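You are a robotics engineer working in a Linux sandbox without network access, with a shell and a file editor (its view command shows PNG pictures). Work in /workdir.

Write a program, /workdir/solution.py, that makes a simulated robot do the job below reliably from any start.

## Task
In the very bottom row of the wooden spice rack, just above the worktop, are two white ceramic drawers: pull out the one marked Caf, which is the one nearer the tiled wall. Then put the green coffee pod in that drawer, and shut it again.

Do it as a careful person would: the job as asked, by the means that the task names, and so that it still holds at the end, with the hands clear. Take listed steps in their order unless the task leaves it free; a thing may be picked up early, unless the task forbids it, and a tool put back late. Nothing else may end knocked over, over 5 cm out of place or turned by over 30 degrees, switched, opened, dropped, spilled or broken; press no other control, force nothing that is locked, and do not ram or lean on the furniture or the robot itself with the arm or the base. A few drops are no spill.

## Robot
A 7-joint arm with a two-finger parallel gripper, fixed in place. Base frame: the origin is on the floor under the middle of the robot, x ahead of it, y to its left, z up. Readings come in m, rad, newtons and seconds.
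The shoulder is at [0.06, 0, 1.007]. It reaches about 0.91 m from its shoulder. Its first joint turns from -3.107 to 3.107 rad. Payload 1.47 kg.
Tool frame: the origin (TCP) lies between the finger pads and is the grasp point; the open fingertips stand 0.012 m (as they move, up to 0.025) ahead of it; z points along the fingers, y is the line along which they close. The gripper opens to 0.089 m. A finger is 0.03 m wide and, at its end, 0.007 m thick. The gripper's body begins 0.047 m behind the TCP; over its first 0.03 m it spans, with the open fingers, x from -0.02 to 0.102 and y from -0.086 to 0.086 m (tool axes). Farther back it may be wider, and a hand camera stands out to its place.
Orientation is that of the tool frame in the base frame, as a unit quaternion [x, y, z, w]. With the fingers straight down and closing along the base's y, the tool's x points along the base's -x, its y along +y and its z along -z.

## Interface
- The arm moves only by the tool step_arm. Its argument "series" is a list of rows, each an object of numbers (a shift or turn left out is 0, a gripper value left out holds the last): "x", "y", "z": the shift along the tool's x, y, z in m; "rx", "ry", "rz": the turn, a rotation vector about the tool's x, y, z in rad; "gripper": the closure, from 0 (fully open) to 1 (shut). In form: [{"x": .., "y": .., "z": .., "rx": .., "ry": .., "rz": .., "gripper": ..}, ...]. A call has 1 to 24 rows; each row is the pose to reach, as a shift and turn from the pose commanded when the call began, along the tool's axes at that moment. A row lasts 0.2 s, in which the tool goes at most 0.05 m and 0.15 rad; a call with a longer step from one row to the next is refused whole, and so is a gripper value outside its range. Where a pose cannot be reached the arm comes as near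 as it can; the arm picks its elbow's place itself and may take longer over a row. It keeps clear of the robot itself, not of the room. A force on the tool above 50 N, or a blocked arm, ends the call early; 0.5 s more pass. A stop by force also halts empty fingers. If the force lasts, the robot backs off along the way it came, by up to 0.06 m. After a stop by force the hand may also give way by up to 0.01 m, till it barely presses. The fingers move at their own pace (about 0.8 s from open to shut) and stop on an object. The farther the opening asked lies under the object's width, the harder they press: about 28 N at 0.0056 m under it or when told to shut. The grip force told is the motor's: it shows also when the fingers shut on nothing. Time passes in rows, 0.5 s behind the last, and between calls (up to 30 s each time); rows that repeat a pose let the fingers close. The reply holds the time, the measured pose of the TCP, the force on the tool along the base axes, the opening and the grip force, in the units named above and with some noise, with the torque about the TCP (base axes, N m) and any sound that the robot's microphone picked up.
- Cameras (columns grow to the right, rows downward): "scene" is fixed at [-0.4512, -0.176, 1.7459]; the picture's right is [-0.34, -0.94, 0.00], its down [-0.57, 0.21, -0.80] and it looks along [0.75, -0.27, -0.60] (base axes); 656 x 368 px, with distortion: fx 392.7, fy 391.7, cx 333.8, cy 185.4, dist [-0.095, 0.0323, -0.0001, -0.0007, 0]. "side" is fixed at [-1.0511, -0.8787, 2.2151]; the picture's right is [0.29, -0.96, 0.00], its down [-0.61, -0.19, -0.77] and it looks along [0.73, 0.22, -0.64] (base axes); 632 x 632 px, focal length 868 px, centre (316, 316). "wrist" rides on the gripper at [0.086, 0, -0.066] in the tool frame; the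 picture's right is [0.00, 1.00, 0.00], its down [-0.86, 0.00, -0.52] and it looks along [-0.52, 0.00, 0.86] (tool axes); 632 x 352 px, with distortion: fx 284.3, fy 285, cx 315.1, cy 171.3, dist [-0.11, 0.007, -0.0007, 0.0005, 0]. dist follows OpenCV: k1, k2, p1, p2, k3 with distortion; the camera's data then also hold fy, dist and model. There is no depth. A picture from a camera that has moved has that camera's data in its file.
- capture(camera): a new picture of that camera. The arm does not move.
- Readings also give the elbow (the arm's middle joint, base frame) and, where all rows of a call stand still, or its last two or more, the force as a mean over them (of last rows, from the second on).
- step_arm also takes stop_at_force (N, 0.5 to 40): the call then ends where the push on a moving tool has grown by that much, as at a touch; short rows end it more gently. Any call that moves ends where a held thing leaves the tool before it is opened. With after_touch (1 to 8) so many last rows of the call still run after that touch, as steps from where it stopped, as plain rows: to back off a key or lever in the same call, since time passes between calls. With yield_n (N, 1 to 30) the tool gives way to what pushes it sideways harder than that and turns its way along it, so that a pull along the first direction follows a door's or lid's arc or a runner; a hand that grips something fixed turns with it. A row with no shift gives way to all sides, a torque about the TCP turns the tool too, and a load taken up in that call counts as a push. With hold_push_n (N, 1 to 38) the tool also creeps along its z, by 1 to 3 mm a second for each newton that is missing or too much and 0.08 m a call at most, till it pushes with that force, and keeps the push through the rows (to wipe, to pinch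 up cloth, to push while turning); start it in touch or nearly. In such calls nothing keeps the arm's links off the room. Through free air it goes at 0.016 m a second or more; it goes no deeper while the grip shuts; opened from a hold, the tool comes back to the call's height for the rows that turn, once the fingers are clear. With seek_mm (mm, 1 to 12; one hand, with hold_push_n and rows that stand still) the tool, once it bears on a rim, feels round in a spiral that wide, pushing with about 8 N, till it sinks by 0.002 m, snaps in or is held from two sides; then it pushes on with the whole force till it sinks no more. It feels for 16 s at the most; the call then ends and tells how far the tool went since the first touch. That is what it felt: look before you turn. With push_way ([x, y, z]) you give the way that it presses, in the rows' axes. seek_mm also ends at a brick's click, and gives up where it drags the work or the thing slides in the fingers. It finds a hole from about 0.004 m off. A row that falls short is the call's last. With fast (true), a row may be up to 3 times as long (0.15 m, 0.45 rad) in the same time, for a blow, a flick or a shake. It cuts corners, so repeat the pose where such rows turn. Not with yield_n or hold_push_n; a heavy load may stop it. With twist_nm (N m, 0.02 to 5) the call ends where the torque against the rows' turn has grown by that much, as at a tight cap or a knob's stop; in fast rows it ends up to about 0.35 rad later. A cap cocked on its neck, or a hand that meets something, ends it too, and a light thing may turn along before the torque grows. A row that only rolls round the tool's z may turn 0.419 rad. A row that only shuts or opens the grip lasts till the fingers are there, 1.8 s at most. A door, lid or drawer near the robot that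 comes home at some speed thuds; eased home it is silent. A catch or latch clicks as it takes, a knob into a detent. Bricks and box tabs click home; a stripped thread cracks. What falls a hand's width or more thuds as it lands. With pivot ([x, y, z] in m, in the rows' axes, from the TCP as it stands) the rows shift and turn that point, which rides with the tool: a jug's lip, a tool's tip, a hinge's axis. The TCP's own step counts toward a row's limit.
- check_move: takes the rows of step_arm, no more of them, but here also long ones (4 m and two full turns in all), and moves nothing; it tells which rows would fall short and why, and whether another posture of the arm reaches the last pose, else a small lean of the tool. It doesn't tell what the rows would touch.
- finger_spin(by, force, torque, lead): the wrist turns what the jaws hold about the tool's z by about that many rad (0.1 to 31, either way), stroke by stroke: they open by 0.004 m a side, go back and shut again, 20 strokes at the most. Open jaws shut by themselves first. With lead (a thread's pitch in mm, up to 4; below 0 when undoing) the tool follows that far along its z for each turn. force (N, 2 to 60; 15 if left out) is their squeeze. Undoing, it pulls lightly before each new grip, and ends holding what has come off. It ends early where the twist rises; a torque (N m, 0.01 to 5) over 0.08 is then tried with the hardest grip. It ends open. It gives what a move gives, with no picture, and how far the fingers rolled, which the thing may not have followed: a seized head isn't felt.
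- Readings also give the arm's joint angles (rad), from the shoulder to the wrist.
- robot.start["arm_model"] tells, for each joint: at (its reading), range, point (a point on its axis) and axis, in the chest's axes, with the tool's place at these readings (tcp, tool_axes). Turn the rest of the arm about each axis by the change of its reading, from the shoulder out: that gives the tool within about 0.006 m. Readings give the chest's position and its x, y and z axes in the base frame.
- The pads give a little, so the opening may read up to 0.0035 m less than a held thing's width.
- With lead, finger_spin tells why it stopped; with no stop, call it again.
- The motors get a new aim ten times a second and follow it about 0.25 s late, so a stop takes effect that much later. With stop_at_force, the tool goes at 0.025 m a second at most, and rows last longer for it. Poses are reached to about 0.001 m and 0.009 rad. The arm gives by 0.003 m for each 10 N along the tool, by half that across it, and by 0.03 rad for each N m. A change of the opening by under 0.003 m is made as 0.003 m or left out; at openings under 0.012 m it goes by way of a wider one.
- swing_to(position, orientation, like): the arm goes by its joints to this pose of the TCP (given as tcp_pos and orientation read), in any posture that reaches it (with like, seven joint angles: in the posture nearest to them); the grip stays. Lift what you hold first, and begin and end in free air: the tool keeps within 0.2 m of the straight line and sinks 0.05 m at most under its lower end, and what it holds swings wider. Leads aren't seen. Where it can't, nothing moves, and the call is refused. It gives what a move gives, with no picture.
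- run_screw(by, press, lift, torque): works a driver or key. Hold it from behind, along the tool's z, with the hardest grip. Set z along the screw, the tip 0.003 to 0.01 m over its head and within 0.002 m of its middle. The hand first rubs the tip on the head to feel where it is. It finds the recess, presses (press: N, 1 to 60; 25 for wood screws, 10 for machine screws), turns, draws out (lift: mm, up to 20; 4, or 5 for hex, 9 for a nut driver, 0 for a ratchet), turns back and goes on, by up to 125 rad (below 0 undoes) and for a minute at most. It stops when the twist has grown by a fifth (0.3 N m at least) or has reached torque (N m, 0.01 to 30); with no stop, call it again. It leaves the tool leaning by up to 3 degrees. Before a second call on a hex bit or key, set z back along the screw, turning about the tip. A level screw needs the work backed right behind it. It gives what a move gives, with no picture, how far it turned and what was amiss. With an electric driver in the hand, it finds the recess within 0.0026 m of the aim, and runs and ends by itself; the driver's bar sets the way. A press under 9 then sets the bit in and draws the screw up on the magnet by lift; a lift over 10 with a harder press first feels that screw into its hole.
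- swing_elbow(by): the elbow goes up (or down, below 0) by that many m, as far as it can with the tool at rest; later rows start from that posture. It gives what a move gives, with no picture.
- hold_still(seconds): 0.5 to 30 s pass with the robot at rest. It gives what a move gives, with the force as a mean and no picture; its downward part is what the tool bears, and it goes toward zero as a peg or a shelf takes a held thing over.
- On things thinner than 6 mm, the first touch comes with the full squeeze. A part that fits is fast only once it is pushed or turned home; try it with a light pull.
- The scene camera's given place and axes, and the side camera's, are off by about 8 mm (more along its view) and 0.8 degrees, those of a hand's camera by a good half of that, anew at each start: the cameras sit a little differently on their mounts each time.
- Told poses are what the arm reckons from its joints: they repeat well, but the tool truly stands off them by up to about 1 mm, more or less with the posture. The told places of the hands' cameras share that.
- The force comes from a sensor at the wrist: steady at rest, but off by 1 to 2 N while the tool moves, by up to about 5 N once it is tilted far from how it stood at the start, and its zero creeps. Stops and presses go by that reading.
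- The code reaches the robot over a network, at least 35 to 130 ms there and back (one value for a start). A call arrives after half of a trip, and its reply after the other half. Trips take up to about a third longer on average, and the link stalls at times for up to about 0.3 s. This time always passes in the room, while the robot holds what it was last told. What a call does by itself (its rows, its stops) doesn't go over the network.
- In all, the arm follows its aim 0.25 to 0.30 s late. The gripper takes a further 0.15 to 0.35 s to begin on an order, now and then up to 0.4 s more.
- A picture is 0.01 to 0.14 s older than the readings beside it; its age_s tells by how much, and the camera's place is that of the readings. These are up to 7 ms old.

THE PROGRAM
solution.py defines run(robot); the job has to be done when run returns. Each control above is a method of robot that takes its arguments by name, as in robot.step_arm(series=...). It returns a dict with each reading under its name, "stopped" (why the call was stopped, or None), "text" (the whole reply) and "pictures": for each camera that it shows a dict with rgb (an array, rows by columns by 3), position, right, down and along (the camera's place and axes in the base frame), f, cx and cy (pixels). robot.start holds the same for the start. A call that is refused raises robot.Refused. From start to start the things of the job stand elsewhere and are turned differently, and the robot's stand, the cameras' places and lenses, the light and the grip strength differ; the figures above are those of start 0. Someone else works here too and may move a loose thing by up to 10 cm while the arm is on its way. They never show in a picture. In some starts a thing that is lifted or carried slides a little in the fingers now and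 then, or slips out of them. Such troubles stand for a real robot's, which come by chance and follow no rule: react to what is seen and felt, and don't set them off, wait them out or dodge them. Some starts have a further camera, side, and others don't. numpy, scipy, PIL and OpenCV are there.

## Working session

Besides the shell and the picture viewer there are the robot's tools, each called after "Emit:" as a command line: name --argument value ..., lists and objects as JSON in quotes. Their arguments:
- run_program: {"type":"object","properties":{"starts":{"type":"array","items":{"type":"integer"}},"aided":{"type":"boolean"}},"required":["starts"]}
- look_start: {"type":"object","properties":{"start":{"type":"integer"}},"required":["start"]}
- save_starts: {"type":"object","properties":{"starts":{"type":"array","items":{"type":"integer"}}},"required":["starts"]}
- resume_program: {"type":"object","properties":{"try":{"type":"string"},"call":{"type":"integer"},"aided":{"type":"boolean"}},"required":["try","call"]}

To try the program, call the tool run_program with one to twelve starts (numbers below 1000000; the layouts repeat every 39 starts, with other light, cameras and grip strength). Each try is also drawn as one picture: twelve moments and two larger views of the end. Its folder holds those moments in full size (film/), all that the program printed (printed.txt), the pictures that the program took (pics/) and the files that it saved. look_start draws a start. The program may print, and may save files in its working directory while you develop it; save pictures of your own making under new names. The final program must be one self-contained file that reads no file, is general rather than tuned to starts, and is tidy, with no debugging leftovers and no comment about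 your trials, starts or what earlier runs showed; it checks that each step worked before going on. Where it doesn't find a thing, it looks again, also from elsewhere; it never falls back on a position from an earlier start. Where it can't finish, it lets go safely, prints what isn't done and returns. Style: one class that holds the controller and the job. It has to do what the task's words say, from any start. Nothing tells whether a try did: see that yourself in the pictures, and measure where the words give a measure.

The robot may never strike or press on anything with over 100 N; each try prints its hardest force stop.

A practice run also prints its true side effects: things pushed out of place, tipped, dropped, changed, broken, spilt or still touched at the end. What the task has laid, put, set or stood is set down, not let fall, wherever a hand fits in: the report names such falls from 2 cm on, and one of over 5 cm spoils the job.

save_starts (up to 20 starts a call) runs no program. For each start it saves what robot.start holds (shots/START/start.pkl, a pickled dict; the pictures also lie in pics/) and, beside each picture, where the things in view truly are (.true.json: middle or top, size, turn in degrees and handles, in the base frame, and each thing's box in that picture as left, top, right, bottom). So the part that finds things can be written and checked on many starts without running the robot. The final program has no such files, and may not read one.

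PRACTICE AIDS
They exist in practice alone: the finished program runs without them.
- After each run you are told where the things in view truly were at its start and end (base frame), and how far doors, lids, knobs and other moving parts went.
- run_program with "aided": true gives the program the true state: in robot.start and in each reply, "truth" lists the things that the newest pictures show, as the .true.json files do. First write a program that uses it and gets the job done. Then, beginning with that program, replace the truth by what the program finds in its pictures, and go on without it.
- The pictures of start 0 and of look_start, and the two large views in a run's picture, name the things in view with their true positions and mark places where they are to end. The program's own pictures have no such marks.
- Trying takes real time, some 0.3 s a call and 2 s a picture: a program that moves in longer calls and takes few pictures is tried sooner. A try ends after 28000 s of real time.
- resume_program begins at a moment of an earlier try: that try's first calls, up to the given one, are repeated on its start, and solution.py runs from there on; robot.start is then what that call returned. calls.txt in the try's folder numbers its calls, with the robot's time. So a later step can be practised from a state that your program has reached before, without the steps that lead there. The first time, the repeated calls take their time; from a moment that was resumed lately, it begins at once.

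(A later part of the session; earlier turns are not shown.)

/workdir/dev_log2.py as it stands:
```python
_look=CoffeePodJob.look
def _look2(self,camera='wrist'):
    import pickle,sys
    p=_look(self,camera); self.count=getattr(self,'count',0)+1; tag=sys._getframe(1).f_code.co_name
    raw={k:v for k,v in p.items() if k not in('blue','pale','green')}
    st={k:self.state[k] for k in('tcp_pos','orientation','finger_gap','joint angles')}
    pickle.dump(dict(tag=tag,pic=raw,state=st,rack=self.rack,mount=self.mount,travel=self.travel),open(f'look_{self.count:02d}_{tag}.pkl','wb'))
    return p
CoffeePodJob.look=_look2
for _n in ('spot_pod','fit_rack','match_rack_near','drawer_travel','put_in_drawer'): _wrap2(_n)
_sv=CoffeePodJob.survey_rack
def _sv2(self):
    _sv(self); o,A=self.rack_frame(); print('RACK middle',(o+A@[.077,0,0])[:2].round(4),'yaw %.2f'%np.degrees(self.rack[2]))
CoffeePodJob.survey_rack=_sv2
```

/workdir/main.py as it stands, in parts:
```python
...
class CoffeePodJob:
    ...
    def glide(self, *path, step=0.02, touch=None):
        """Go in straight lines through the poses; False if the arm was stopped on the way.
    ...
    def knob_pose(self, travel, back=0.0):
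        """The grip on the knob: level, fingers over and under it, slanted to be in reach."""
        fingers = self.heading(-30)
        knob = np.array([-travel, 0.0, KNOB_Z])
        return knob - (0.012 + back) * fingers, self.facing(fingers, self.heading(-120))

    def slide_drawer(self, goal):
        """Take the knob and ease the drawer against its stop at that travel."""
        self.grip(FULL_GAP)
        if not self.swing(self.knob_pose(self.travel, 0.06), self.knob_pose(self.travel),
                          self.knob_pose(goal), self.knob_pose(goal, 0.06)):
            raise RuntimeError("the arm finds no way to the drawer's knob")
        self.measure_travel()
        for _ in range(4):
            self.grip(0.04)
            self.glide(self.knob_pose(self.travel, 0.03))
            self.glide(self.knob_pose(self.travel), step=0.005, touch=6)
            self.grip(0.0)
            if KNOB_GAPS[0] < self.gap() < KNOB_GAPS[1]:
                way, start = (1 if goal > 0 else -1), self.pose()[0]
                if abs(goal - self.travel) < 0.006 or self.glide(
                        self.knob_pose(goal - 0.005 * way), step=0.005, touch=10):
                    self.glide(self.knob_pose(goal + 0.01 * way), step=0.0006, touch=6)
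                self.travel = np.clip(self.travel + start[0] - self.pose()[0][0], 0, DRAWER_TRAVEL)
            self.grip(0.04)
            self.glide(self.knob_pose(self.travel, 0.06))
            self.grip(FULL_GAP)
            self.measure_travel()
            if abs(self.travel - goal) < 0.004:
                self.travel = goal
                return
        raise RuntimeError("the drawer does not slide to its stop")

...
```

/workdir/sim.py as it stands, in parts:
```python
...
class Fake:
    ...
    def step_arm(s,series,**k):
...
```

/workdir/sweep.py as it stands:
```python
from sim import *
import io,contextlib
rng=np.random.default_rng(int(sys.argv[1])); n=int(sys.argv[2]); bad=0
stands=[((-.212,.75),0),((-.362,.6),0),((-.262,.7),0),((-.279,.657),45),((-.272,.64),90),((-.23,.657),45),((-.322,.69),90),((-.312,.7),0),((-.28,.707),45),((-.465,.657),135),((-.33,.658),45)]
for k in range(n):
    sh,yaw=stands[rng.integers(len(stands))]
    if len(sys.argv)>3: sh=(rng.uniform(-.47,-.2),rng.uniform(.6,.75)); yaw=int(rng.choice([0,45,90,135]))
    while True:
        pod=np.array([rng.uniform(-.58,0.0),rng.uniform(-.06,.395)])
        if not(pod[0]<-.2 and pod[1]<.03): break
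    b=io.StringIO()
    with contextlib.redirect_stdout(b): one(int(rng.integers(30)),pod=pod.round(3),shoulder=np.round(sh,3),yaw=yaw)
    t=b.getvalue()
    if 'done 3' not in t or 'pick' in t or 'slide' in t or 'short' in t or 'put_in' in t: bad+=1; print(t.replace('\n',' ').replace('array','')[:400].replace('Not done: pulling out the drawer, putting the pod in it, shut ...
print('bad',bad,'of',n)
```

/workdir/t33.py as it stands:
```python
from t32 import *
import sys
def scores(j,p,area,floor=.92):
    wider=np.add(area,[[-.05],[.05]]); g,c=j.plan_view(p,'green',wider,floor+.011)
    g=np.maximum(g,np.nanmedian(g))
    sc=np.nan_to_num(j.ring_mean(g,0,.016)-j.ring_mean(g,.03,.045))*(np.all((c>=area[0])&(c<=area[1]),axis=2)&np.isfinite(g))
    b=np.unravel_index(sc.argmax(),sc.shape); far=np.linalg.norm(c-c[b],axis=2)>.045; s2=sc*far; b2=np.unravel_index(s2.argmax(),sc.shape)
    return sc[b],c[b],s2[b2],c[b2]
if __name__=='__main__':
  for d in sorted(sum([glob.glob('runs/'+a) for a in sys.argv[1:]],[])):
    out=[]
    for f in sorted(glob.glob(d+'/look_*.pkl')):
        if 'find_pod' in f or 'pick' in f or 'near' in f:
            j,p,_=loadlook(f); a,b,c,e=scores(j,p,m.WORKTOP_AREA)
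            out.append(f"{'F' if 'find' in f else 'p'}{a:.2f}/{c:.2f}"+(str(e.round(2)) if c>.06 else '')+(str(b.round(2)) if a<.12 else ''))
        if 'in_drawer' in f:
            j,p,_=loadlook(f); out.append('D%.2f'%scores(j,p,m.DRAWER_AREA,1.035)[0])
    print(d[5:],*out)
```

```bash
cd /workdir && grep -A14 "plan_grasp None" runs/017_start47/log.txt | head -18 | cut -c1-200; echo; tail -16 runs/017_start68/log.txt | cut -c1-260; grep -h "stopped in row" runs/016*/log.txt | grep "p=\[-0.0[01]" | cut -c1-175
```

```text
## plan_grasp None travel 0.0000 cpu 0.0
grip t=23.7 p=[-0.2601  0.2     1.2499] z=[ 0.   -0.5  -0.86] F=[-0.1 -0.3  0.1] gap=0.0601 q=[-1.5 -0.2 -0.   1.7 -0.   1.2  0. ] ->None 
swing t=27.6 p=[-0.1566  0.0723  0.9908] z=[ 0.75 -0.43 -0.5 ] F=[-0.6 -0.4  0.4] gap=0.0601 q=[-1.6  0.3 -0.   1.9  1.3  0.9 -2. ] ->True 
## spot_pod [-0.0863  0.0325] travel 0.0000 cpu 0.0
glide t=30.3 p=[-0.124   0.0541  0.9693] z=[ 0.75 -0.43 -0.5 ] F=[-0.3 -0.3 -0.1] gap=0.0601 q=[-1.6  0.4 -0.   1.8  1.4  0.9 -2. ] ->True 
glide t=32.5 p=[-0.0965  0.0389  0.9514] z=[ 0.75 -0.43 -0.5 ] F=[-0.5 -0.2  0. ] gap=0.0601 q=[-1.5  0.5 -0.   1.7  1.4  0.8 -2. ] ->True 
## spot_pod [-0.0852  0.0314] travel 0.0000 cpu 0.0
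grip t=35.7 p=[-0.0969  0.039   0.9515] z=[ 0.75 -0.43 -0.5 ] F=[-0.4 -0.2  0. ] gap=0.0321 q=[-1.5  0.5 -0.   1.7  1.4  0.8 -2. ] ->None 
glide t=37.7 p=[-0.1569  0.0738  0.9907] z=[ 0.75 -0.43 -0.5 ] F=[-0.3 -0.2 -0.3] gap=0.0321 q=[-1.6  0.3 -0.1  1.9  1.3  0.9 -2. ] ->True 
## pick (330, 60) travel 0.0000 cpu 0.1
swing t=39.1 p=[-0.2913  0.261   0.9915] z=[ 0.75 -0.43 -0.5 ] F=[-0.6 -0.5 -0.2] gap=0.0321 q=[-2.  -0.1 -0.1  2.4  1.1  1.2 -2.2] ->True 
glide t=40.4 p=[-0.2554  0.24    0.9673] z=[ 0.75 -0.43 -0.5 ] F=[-0.3 -0.1  0.1] gap=0.0321 q=[-1.9 -0.1 -0.   2.4  1.2  1.1 -2.2] ->True 
glide t=43.1 p=[-0.2292  0.2249  0.9516] z=[ 0.75 -0.43 -0.5 ] F=[-0.3  0.1  1. ] gap=0.0321 q=[-1.9 -0.   0.   2.4  1.3  1.1 -2.2] ->False stopped in row 9: the force on the tool changed by as much a
grip t=44.3 p=[-0.2292  0.2259  0.9506] z=[ 0.75 -0.43 -0.5 ] F=[-0.3 -0.3  0. ] gap=0.0416 q=[-1.9 -0.   0.   2.4  1.3  1.1 -2.2] ->None 
glide t=46.0 p=[-0.291   0.2613  0.991 ] z=[ 0.75 -0.43 -0.5 ] F=[-0.3 -0.1 -0.1] gap=0.0416 q=[-2.  -0.1 -0.1  2.4  1.1  1.2 -2.2] ->True 

## drawer_travel 0.08550000000000009 travel 0.0850 cpu 0.1
## measure_travel None travel 0.0850 cpu 0.1
grip t=143.4 p=[-0.1479  0.0359  1.0664] z=[ 0.87 -0.5   0.  ] F=[0.3 0.4 0.1] gap=0.0396 q=[-1.4  0.1 -0.1  2.2  2.   1.2 -0.8] ->None 
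glide t=144.4 p=[-0.1217  0.0211  1.0661] z=[ 0.87 -0.5   0.  ] F=[0.3 0.7 0.1] gap=0.0396 q=[-1.4  0.2 -0.   2.1  2.   1.1 -0.8] ->True 
glide t=146.4 p=[-0.0954  0.006   1.066 ] z=[ 0.87 -0.5   0.  ] F=[0.2 0.3 0.2] gap=0.0396 q=[-1.4  0.2 -0.   2.   2.1  1.1 -0.8] ->True 
grip t=147.8 p=[-0.0953  0.006   1.0654] z=[ 0.87 -0.5   0.  ] F=[0.9 0.2 0.4] gap=0.0172 q=[-1.4  0.2 -0.   2.   2.1  1.1 -0.8] ->None 
glide t=152.6 p=[-0.0151  0.0061  1.0655] z=[ 0.87 -0.5   0.  ] F=[1.1 0.3 0.1] gap=0.0172 q=[-1.3  0.3  0.   1.9  2.2  0.9 -0.9] ->True 
glide t=156.7 p=[-0.0104  0.006   1.0655] z=[ 0.87 -0.5  -0.  ] F=[-0.8  0.3 -0.4] gap=0.0172 q=[-1.2  0.3  0.   1.9  2.2  0.9 -0.9] ->False heard: thud | stopped in row 18: the force on the tool changed by as much as was asked; the commanded po
grip t=158.9 p=[-0.0092  0.0063  1.0657] z=[ 0.87 -0.5  -0.  ] F=[0.3 0.5 0. ] gap=0.0396 q=[-1.2  0.3  0.   1.9  2.2  0.9 -0.9] ->None 
glide t=160.3 p=[-0.0624  0.0356  1.0661] z=[ 0.86 -0.5   0.  ] F=[0.5 0.3 0. ] gap=0.0396 q=[-1.3  0.2 -0.   2.1  2.2  1.  -0.9] ->True 
grip t=161.9 p=[-0.0629  0.0357  1.066 ] z=[ 0.86 -0.5   0.01] F=[0.3 0.5 0.1] gap=0.0887 q=[-1.3  0.2 -0.   2.1  2.2  1.  -0.9] ->None 
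glide t=162.8 p=[-0.0629  0.0357  1.0659] z=[ 0.86 -0.5   0.01] F=[ 0.1  0.4 -0.1] gap=0.0887 q=[-1.3  0.2 -0.   2.1  2.2  1.  -0.9] ->True 
## drawer_travel 8.673617379884035e-18 travel 0.0001 cpu 0.1
## measure_travel None travel 0.0000 cpu 0.1
grip t=164.8 p=[-0.0629  0.0357  1.0659] z=[ 0.86 -0.5   0.01] F=[0.3 0.5 0.2] gap=0.0887 q=[-1.3  0.2 -0.   2.1  2.2  1.  -0.9] ->None 
swing t=171.5 p=[-0.2402  0.2002  1.1996] z=[ 0.   -0.34 -0.94] F=[ 0.2 -0.3  0.1] gap=0.0887 q=[-1.2 -0.4  0.   1.9 -0.1  1.3  1.9] ->True 
glide t=121.8 p=[-0.0095  0.0062  1.0656] z=[ 0.87 -0.5  -0.  ] F=[-0.4  0.1 -0.4] gap=0.0172 q=[-1.2  0.3  0.   1.9  2.2  0.9 -0.9] ->False stopped in row 17: the force on th
glide t=131.0 p=[-0.009   0.0061  1.0651] z=[ 0.87 -0.5  -0.  ] F=[-2.1  1.2 -3.1] gap=0.0171 q=[ 0.2  0.5  0.1  1.6  2.   0.9 -0.7] ->False stopped in row 20: the force on th
glide t=112.7 p=[-0.0097  0.0059  1.0656] z=[ 0.87 -0.5  -0.  ] F=[-0.8 -0.1 -0.5] gap=0.0173 q=[-1.6  0.7  0.1  1.4  1.8  1.1 -0.6] ->False heard: thud | stopped in row 20: t
glide t=122.9 p=[-0.0099  0.0059  1.0655] z=[ 0.87 -0.5   0.  ] F=[-1.2 -0.5 -0.6] gap=0.0172 q=[-1.3  0.3  0.1  1.9  2.2  0.9 -0.9] ->False stopped in row 17: the force on th
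glide t=141.9 p=[-0.0108  0.0063  1.0651] z=[ 0.87 -0.5  -0.  ] F=[0.2 0.8 0.4] gap=0.0171 q=[ 0.1  0.4  0.1  1.9  2.   1.  -0.8] ->False stopped in row 16: the force on the t
glide t=140.4 p=[-0.0091  0.0064  1.0644] z=[ 0.87 -0.5  -0.01] F=[-0.3  3.4 -0.2] gap=0.0172 q=[-0.7  0.4  0.1  1.8  2.   1.  -0.8] ->False stopped in row 20: the force on th
glide t=118.2 p=[-0.0101  0.0066  1.0646] z=[ 0.87 -0.5  -0.  ] F=[-0.3  0.4 -0.8] gap=0.0173 q=[-0.8  0.4  0.1  1.8  1.9  1.1 -0.7] ->False stopped in row 18: the force on th
glide t=119.5 p=[-0.0081  0.0059  1.0655] z=[ 0.87 -0.5   0.  ] F=[-1.5 -0.6  0.1] gap=0.0173 q=[-1.5  0.5  0.   1.6  1.9  1.  -0.7] ->False stopped in row 20: the force on th
glide t=127.9 p=[-0.0103  0.0065  1.0652] z=[ 0.87 -0.5  -0.01] F=[-0.9  1.9 -0.5] gap=0.0173 q=[-1.3  0.3  0.1  1.9  2.2  0.9 -0.9] ->False stopped in row 15: the force on th
glide t=102.0 p=[-0.0046 -0.024   1.0827] z=[ 0.31 -0.4  -0.86] F=[0.4 0.4 2.4] gap=0.0296 q=[-0.4  0.7  0.   1.   0.1  1.   2. ] ->False stopped in row 13: the force on the t
glide t=140.2 p=[-0.0101  0.0064  1.0656] z=[ 0.87 -0.5   0.  ] F=[-0.5  0.1  5.3] gap=0.0171 q=[-0.6  0.4  0.1  1.7  2.1  0.9 -0.8] ->False stopped in row 17: the force on th
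glide t=118.0 p=[-0.009   0.0062  1.0641] z=[ 0.87 -0.5  -0.01] F=[-1.9  0.1  0.3] gap=0.0172 q=[-0.7  0.4  0.1  1.8  2.   1.  -0.8] ->False stopped in row 19: the force on th
```

```bash
cd /workdir && grep -n "152.6\|156.7" runs/017_start68/calls.txt; cat > solution.py <<'E'
import numpy as np
def run(robot):
    def go(d,step,**k):
        n=min(24,int(np.ceil(abs(d)/step))); r=robot.step_arm(series=[{'z':.866*d*(i+1)/n,'x':-.5*d*(i+1)/n} for i in range(n)],**k); return r
    def say(tag,r): print(tag,'thud' if 'thud' in r['text'] else '-',round(r['tcp_pos'][0],4),'stop' if r['stopped'] else '',end=' | ')
    for step in (.0006,.0003,.001,.002,.004):
        for rep in range(4):
            r=go(.015 if step>.0005 else .0072,step,stop_at_force=4); say(step,r)
            go(-.005 if step>.0005 else -.003,.002)
        print()
    go(-.004,.002); robot.step_arm(series=[{'gripper':.55}]); go(-.012,.004); robot.step_arm(series=[{'gripper':1}])
E
```

```text
100:100 152.6 s step_arm
101:101 156.7 s step_arm
```

Emit:
resume_program --try "017_start68" --call 100

```text
start 68: the program ran to its end; ended at 233 s after 44 calls; force stops 0; side effects: spice drawer is still touched; picture: runs/018_start68/film.png
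truly, at the start (base frame, m): ceramic drawer marked Caf middle [0.499, -0.6, 1.069], slid to 0.0 (shut 0.0, open 0.085); coffee pod middle [0.36, -0.597, 0.932], turned 60.0 degrees; spice jar middle [0.475, -0.395, 1.182], turned -94.0 degrees; ceramic drawer marked Cumin middle [0.498, -0.401, 1.413], slid to 0.0 (shut 0.0, open 0.085); spice jar middle [0.478, -0.456, 1.182], turned -95.0 degrees; ceramic drawer marked Sauge middle [0.498, -0.48, 1.413], slid to 0.0 (shut 0.0, open 0.085); spice jar middle [0.527, -0.393, 1.182], turned -93.0 degrees; spice jar middle [0.474, -0.521, 1.182], turned -95.0 degrees
truly, at the end (base frame, m): ceramic drawer marked Caf middle [0.49, -0.6, 1.069], slid to 0.0092 (shut 0.0, open 0.085); coffee pod middle [0.506, -0.638, 1.047], turned 34.0 degrees; spice jar middle [0.474, -0.585, 1.182], turned -103.0 degrees; spice jar middle [0.479, -0.644, 1.182], turned -103.0 degrees; spice jar middle [0.474, -0.521, 1.182], turned -95.0 degrees; spice jar middle [0.53, -0.582, 1.182], turned -93.0 degrees; spice jar middle [0.526, -0.647, 1.182], turned -80.0 degrees; ceramic drawer marked Th middle [0.499, -0.441, 1.069], slid to 0.0 (shut 0.0, open 0.085); spice jar middle [0.528, -0.521, 1.182], turned -98.0 degrees; spice jar middle [0.478, -0.456, 1.182], turned -95.0 degrees; spice jar middle [0.527, -0.46, 1.182], turned -77.0 degrees; spice jar middle [0.475, -0.395, 1.182], turned -94.0 degrees; spice jar middle [0.527, -0.393, 1.182], turned -93.0 degrees; dishwasher tablet middle [0.138, -0.61, 0.928], turned 172.0 degrees; green bottle middle [0.18, -0.8, 1.095], turned -172.0 degrees; dishwasher tablet middle [0.093, -0.63, 0.928], turned -169.0 degrees
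truly, parts that move: ceramic drawer marked Caf slides from 0 (shut) to 85 (open) mm: 0 at the start, 0 to 85 on the way, 9.2 at the end; ceramic drawer marked Cumin slides from 0 (shut) to 85 (open) mm: 0 at the start, 0 to 0 on the way, 0 at the end; ceramic drawer marked Sauge slides from 0 (shut) to 85 (open) mm: 0 at the start, 0 to 0 on the way, 0 at the end; ceramic drawer marked Th slides from 0 (shut) to 85 (open) mm: 0 at the start, 0 to 0 on the way, 0 at the end; ceramic drawer marked Tilleul slides from 0 (shut) to 85 (open) mm: 0 at the start, 0 to 0 on the way, 0 at the end; ceramic drawer marked Sel slides from 0 (shut) to 85 (open) mm: 0 at the start, 0 to 0 on the way, 0 at the end
0.0006 thud 0.4127 stop | 0.0006 - 0.4125 stop | 0.0006 - 0.4125 stop | 0.0006 - 0.4129 stop | 
0.0003 - 0.4127 stop | 0.0003 - 0.4127 stop | 0.0003 - 0.4126 stop | 0.0003 - 0.4125 stop | 
0.001 - 0.4126 stop | 0.001 - 0.4124 stop | 0.001 - 0.4126 stop | 0.001 - 0.4126 stop | 
0.002 - 0.4126 stop | 0.002 - 0.4127 stop | 0.002 - 0.4125 stop | 0.002 - 0.4126 stop | 
0.004 - 0.4125 stop | 0.004 - 0.4126 stop | 0.004 - 0.4126 stop | 0.004 - 0.4129 stop |
```

```bash
cd /workdir && cat > solution.py <<'E'
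import numpy as np
def run(robot):
    def go(d,step,**k):
        n=int(np.ceil(abs(d)/step)); out=''
        for b in range(0,n,24):
            r=robot.step_arm(series=[{'z':.866*d*(i+1)/n,'x':-.5*d*(i+1)/n} for i in range(min(24,n-b))],**k)
            out+='T' if 'thud' in r['text'] else '-'
            if r['stopped']: break
        return out
    print('first',go(.015,.0006,stop_at_force=4))
    for fast,left,slow in ((.005,.005,.0006),(.005,.015,.0006),(.005,.015,.0015),(.002,.005,.0006),(.005,.005,.002),(.005,.025,.001),(.005,.005,.005)):
        res=[]
        for rep in range(3):
            go(-.06,.008); res.append(go(.06-left,fast,stop_at_force=10)+go(left+.01,slow,stop_at_force=4))
        print(fast,left,slow,res)
E
```

```text
(no output)
```

Emit:
resume_program --try "017_start68" --call 100

```text
start 68: the program ran to its end; ended at 350 s after 73 calls; force stops 0; side effects: spice drawer is still touched; picture: runs/019_start68/film.png
truly, at the start (base frame, m): ceramic drawer marked Caf middle [0.499, -0.6, 1.069], slid to 0.0 (shut 0.0, open 0.085); coffee pod middle [0.36, -0.597, 0.932], turned 60.0 degrees; spice jar middle [0.475, -0.395, 1.182], turned -94.0 degrees; ceramic drawer marked Cumin middle [0.498, -0.401, 1.413], slid to 0.0 (shut 0.0, open 0.085); spice jar middle [0.478, -0.456, 1.182], turned -95.0 degrees; ceramic drawer marked Sauge middle [0.498, -0.48, 1.413], slid to 0.0 (shut 0.0, open 0.085); spice jar middle [0.527, -0.393, 1.182], turned -93.0 degrees; spice jar middle [0.474, -0.521, 1.182], turned -95.0 degrees
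truly, at the end (base frame, m): ceramic drawer marked Caf middle [0.499, -0.6, 1.069], slid to -0.0 (shut 0.0, open 0.085); ceramic drawer marked Caf top [0.5, -0.6, 1.035], turned -90.0 degrees; spice jar middle [0.474, -0.585, 1.182], turned -103.0 degrees; spice jar middle [0.479, -0.644, 1.182], turned -103.0 degrees; spice jar middle [0.474, -0.521, 1.182], turned -95.0 degrees; spice jar middle [0.53, -0.582, 1.182], turned -93.0 degrees; spice jar middle [0.526, -0.647, 1.182], turned -80.0 degrees; ceramic drawer marked Th middle [0.499, -0.441, 1.069], slid to 0.0 (shut 0.0, open 0.085); spice jar middle [0.528, -0.521, 1.182], turned -98.0 degrees; spice jar middle [0.478, -0.456, 1.182], turned -95.0 degrees; spice jar middle [0.527, -0.46, 1.182], turned -77.0 degrees; spice jar middle [0.475, -0.395, 1.182], turned -94.0 degrees; spice jar middle [0.527, -0.393, 1.182], turned -93.0 degrees; dishwasher tablet middle [0.138, -0.61, 0.928], turned 172.0 degrees; green bottle middle [0.18, -0.8, 1.095], turned -172.0 degrees; dishwasher tablet middle [0.093, -0.63, 0.928], turned -169.0 degrees
truly, parts that move: ceramic drawer marked Caf slides from 0 (shut) to 85 (open) mm: 0 at the start, 0 to 60.9 on the way, -0 at the end; ceramic drawer marked Cumin slides from 0 (shut) to 85 (open) mm: 0 at the start, 0 to 0 on the way, 0 at the end; ceramic drawer marked Sauge slides from 0 (shut) to 85 (open) mm: 0 at the start, 0 to 0 on the way, 0 at the end; ceramic drawer marked Th slides from 0 (shut) to 85 (open) mm: 0 at the start, 0 to 0 on the way, 0 at the end
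first -
0.005 0.005 0.0006 ['-T', '--', '--']
0.005 0.015 0.0006 ['---', '---', '---']
0.005 0.015 0.0015 ['-T', '--', '-T']
0.002 0.005 0.0006 ['---', '---', '---']
0.005 0.005 0.002 ['-T', '-T', '-T']
0.005 0.025 0.001 ['---', '---', '---']
0.005 0.005 0.005 ['-T', '-T', '-T']
```

```bash
cd /workdir && python3 - <<'E'
s=open('main.py').read()
s=s.replace("abs(goal - self.travel) < 0.006 or self.glide(","abs(goal - self.travel) < 0.016 or self.glide(").replace("self.knob_pose(goal - 0.005 * way)","self.knob_pose(goal - 0.015 * way)")
open('main.py','w').write(s)
E
python3 build.py vis_real.py dev_log.py dev_log2.py
```

```text
(no output)
```

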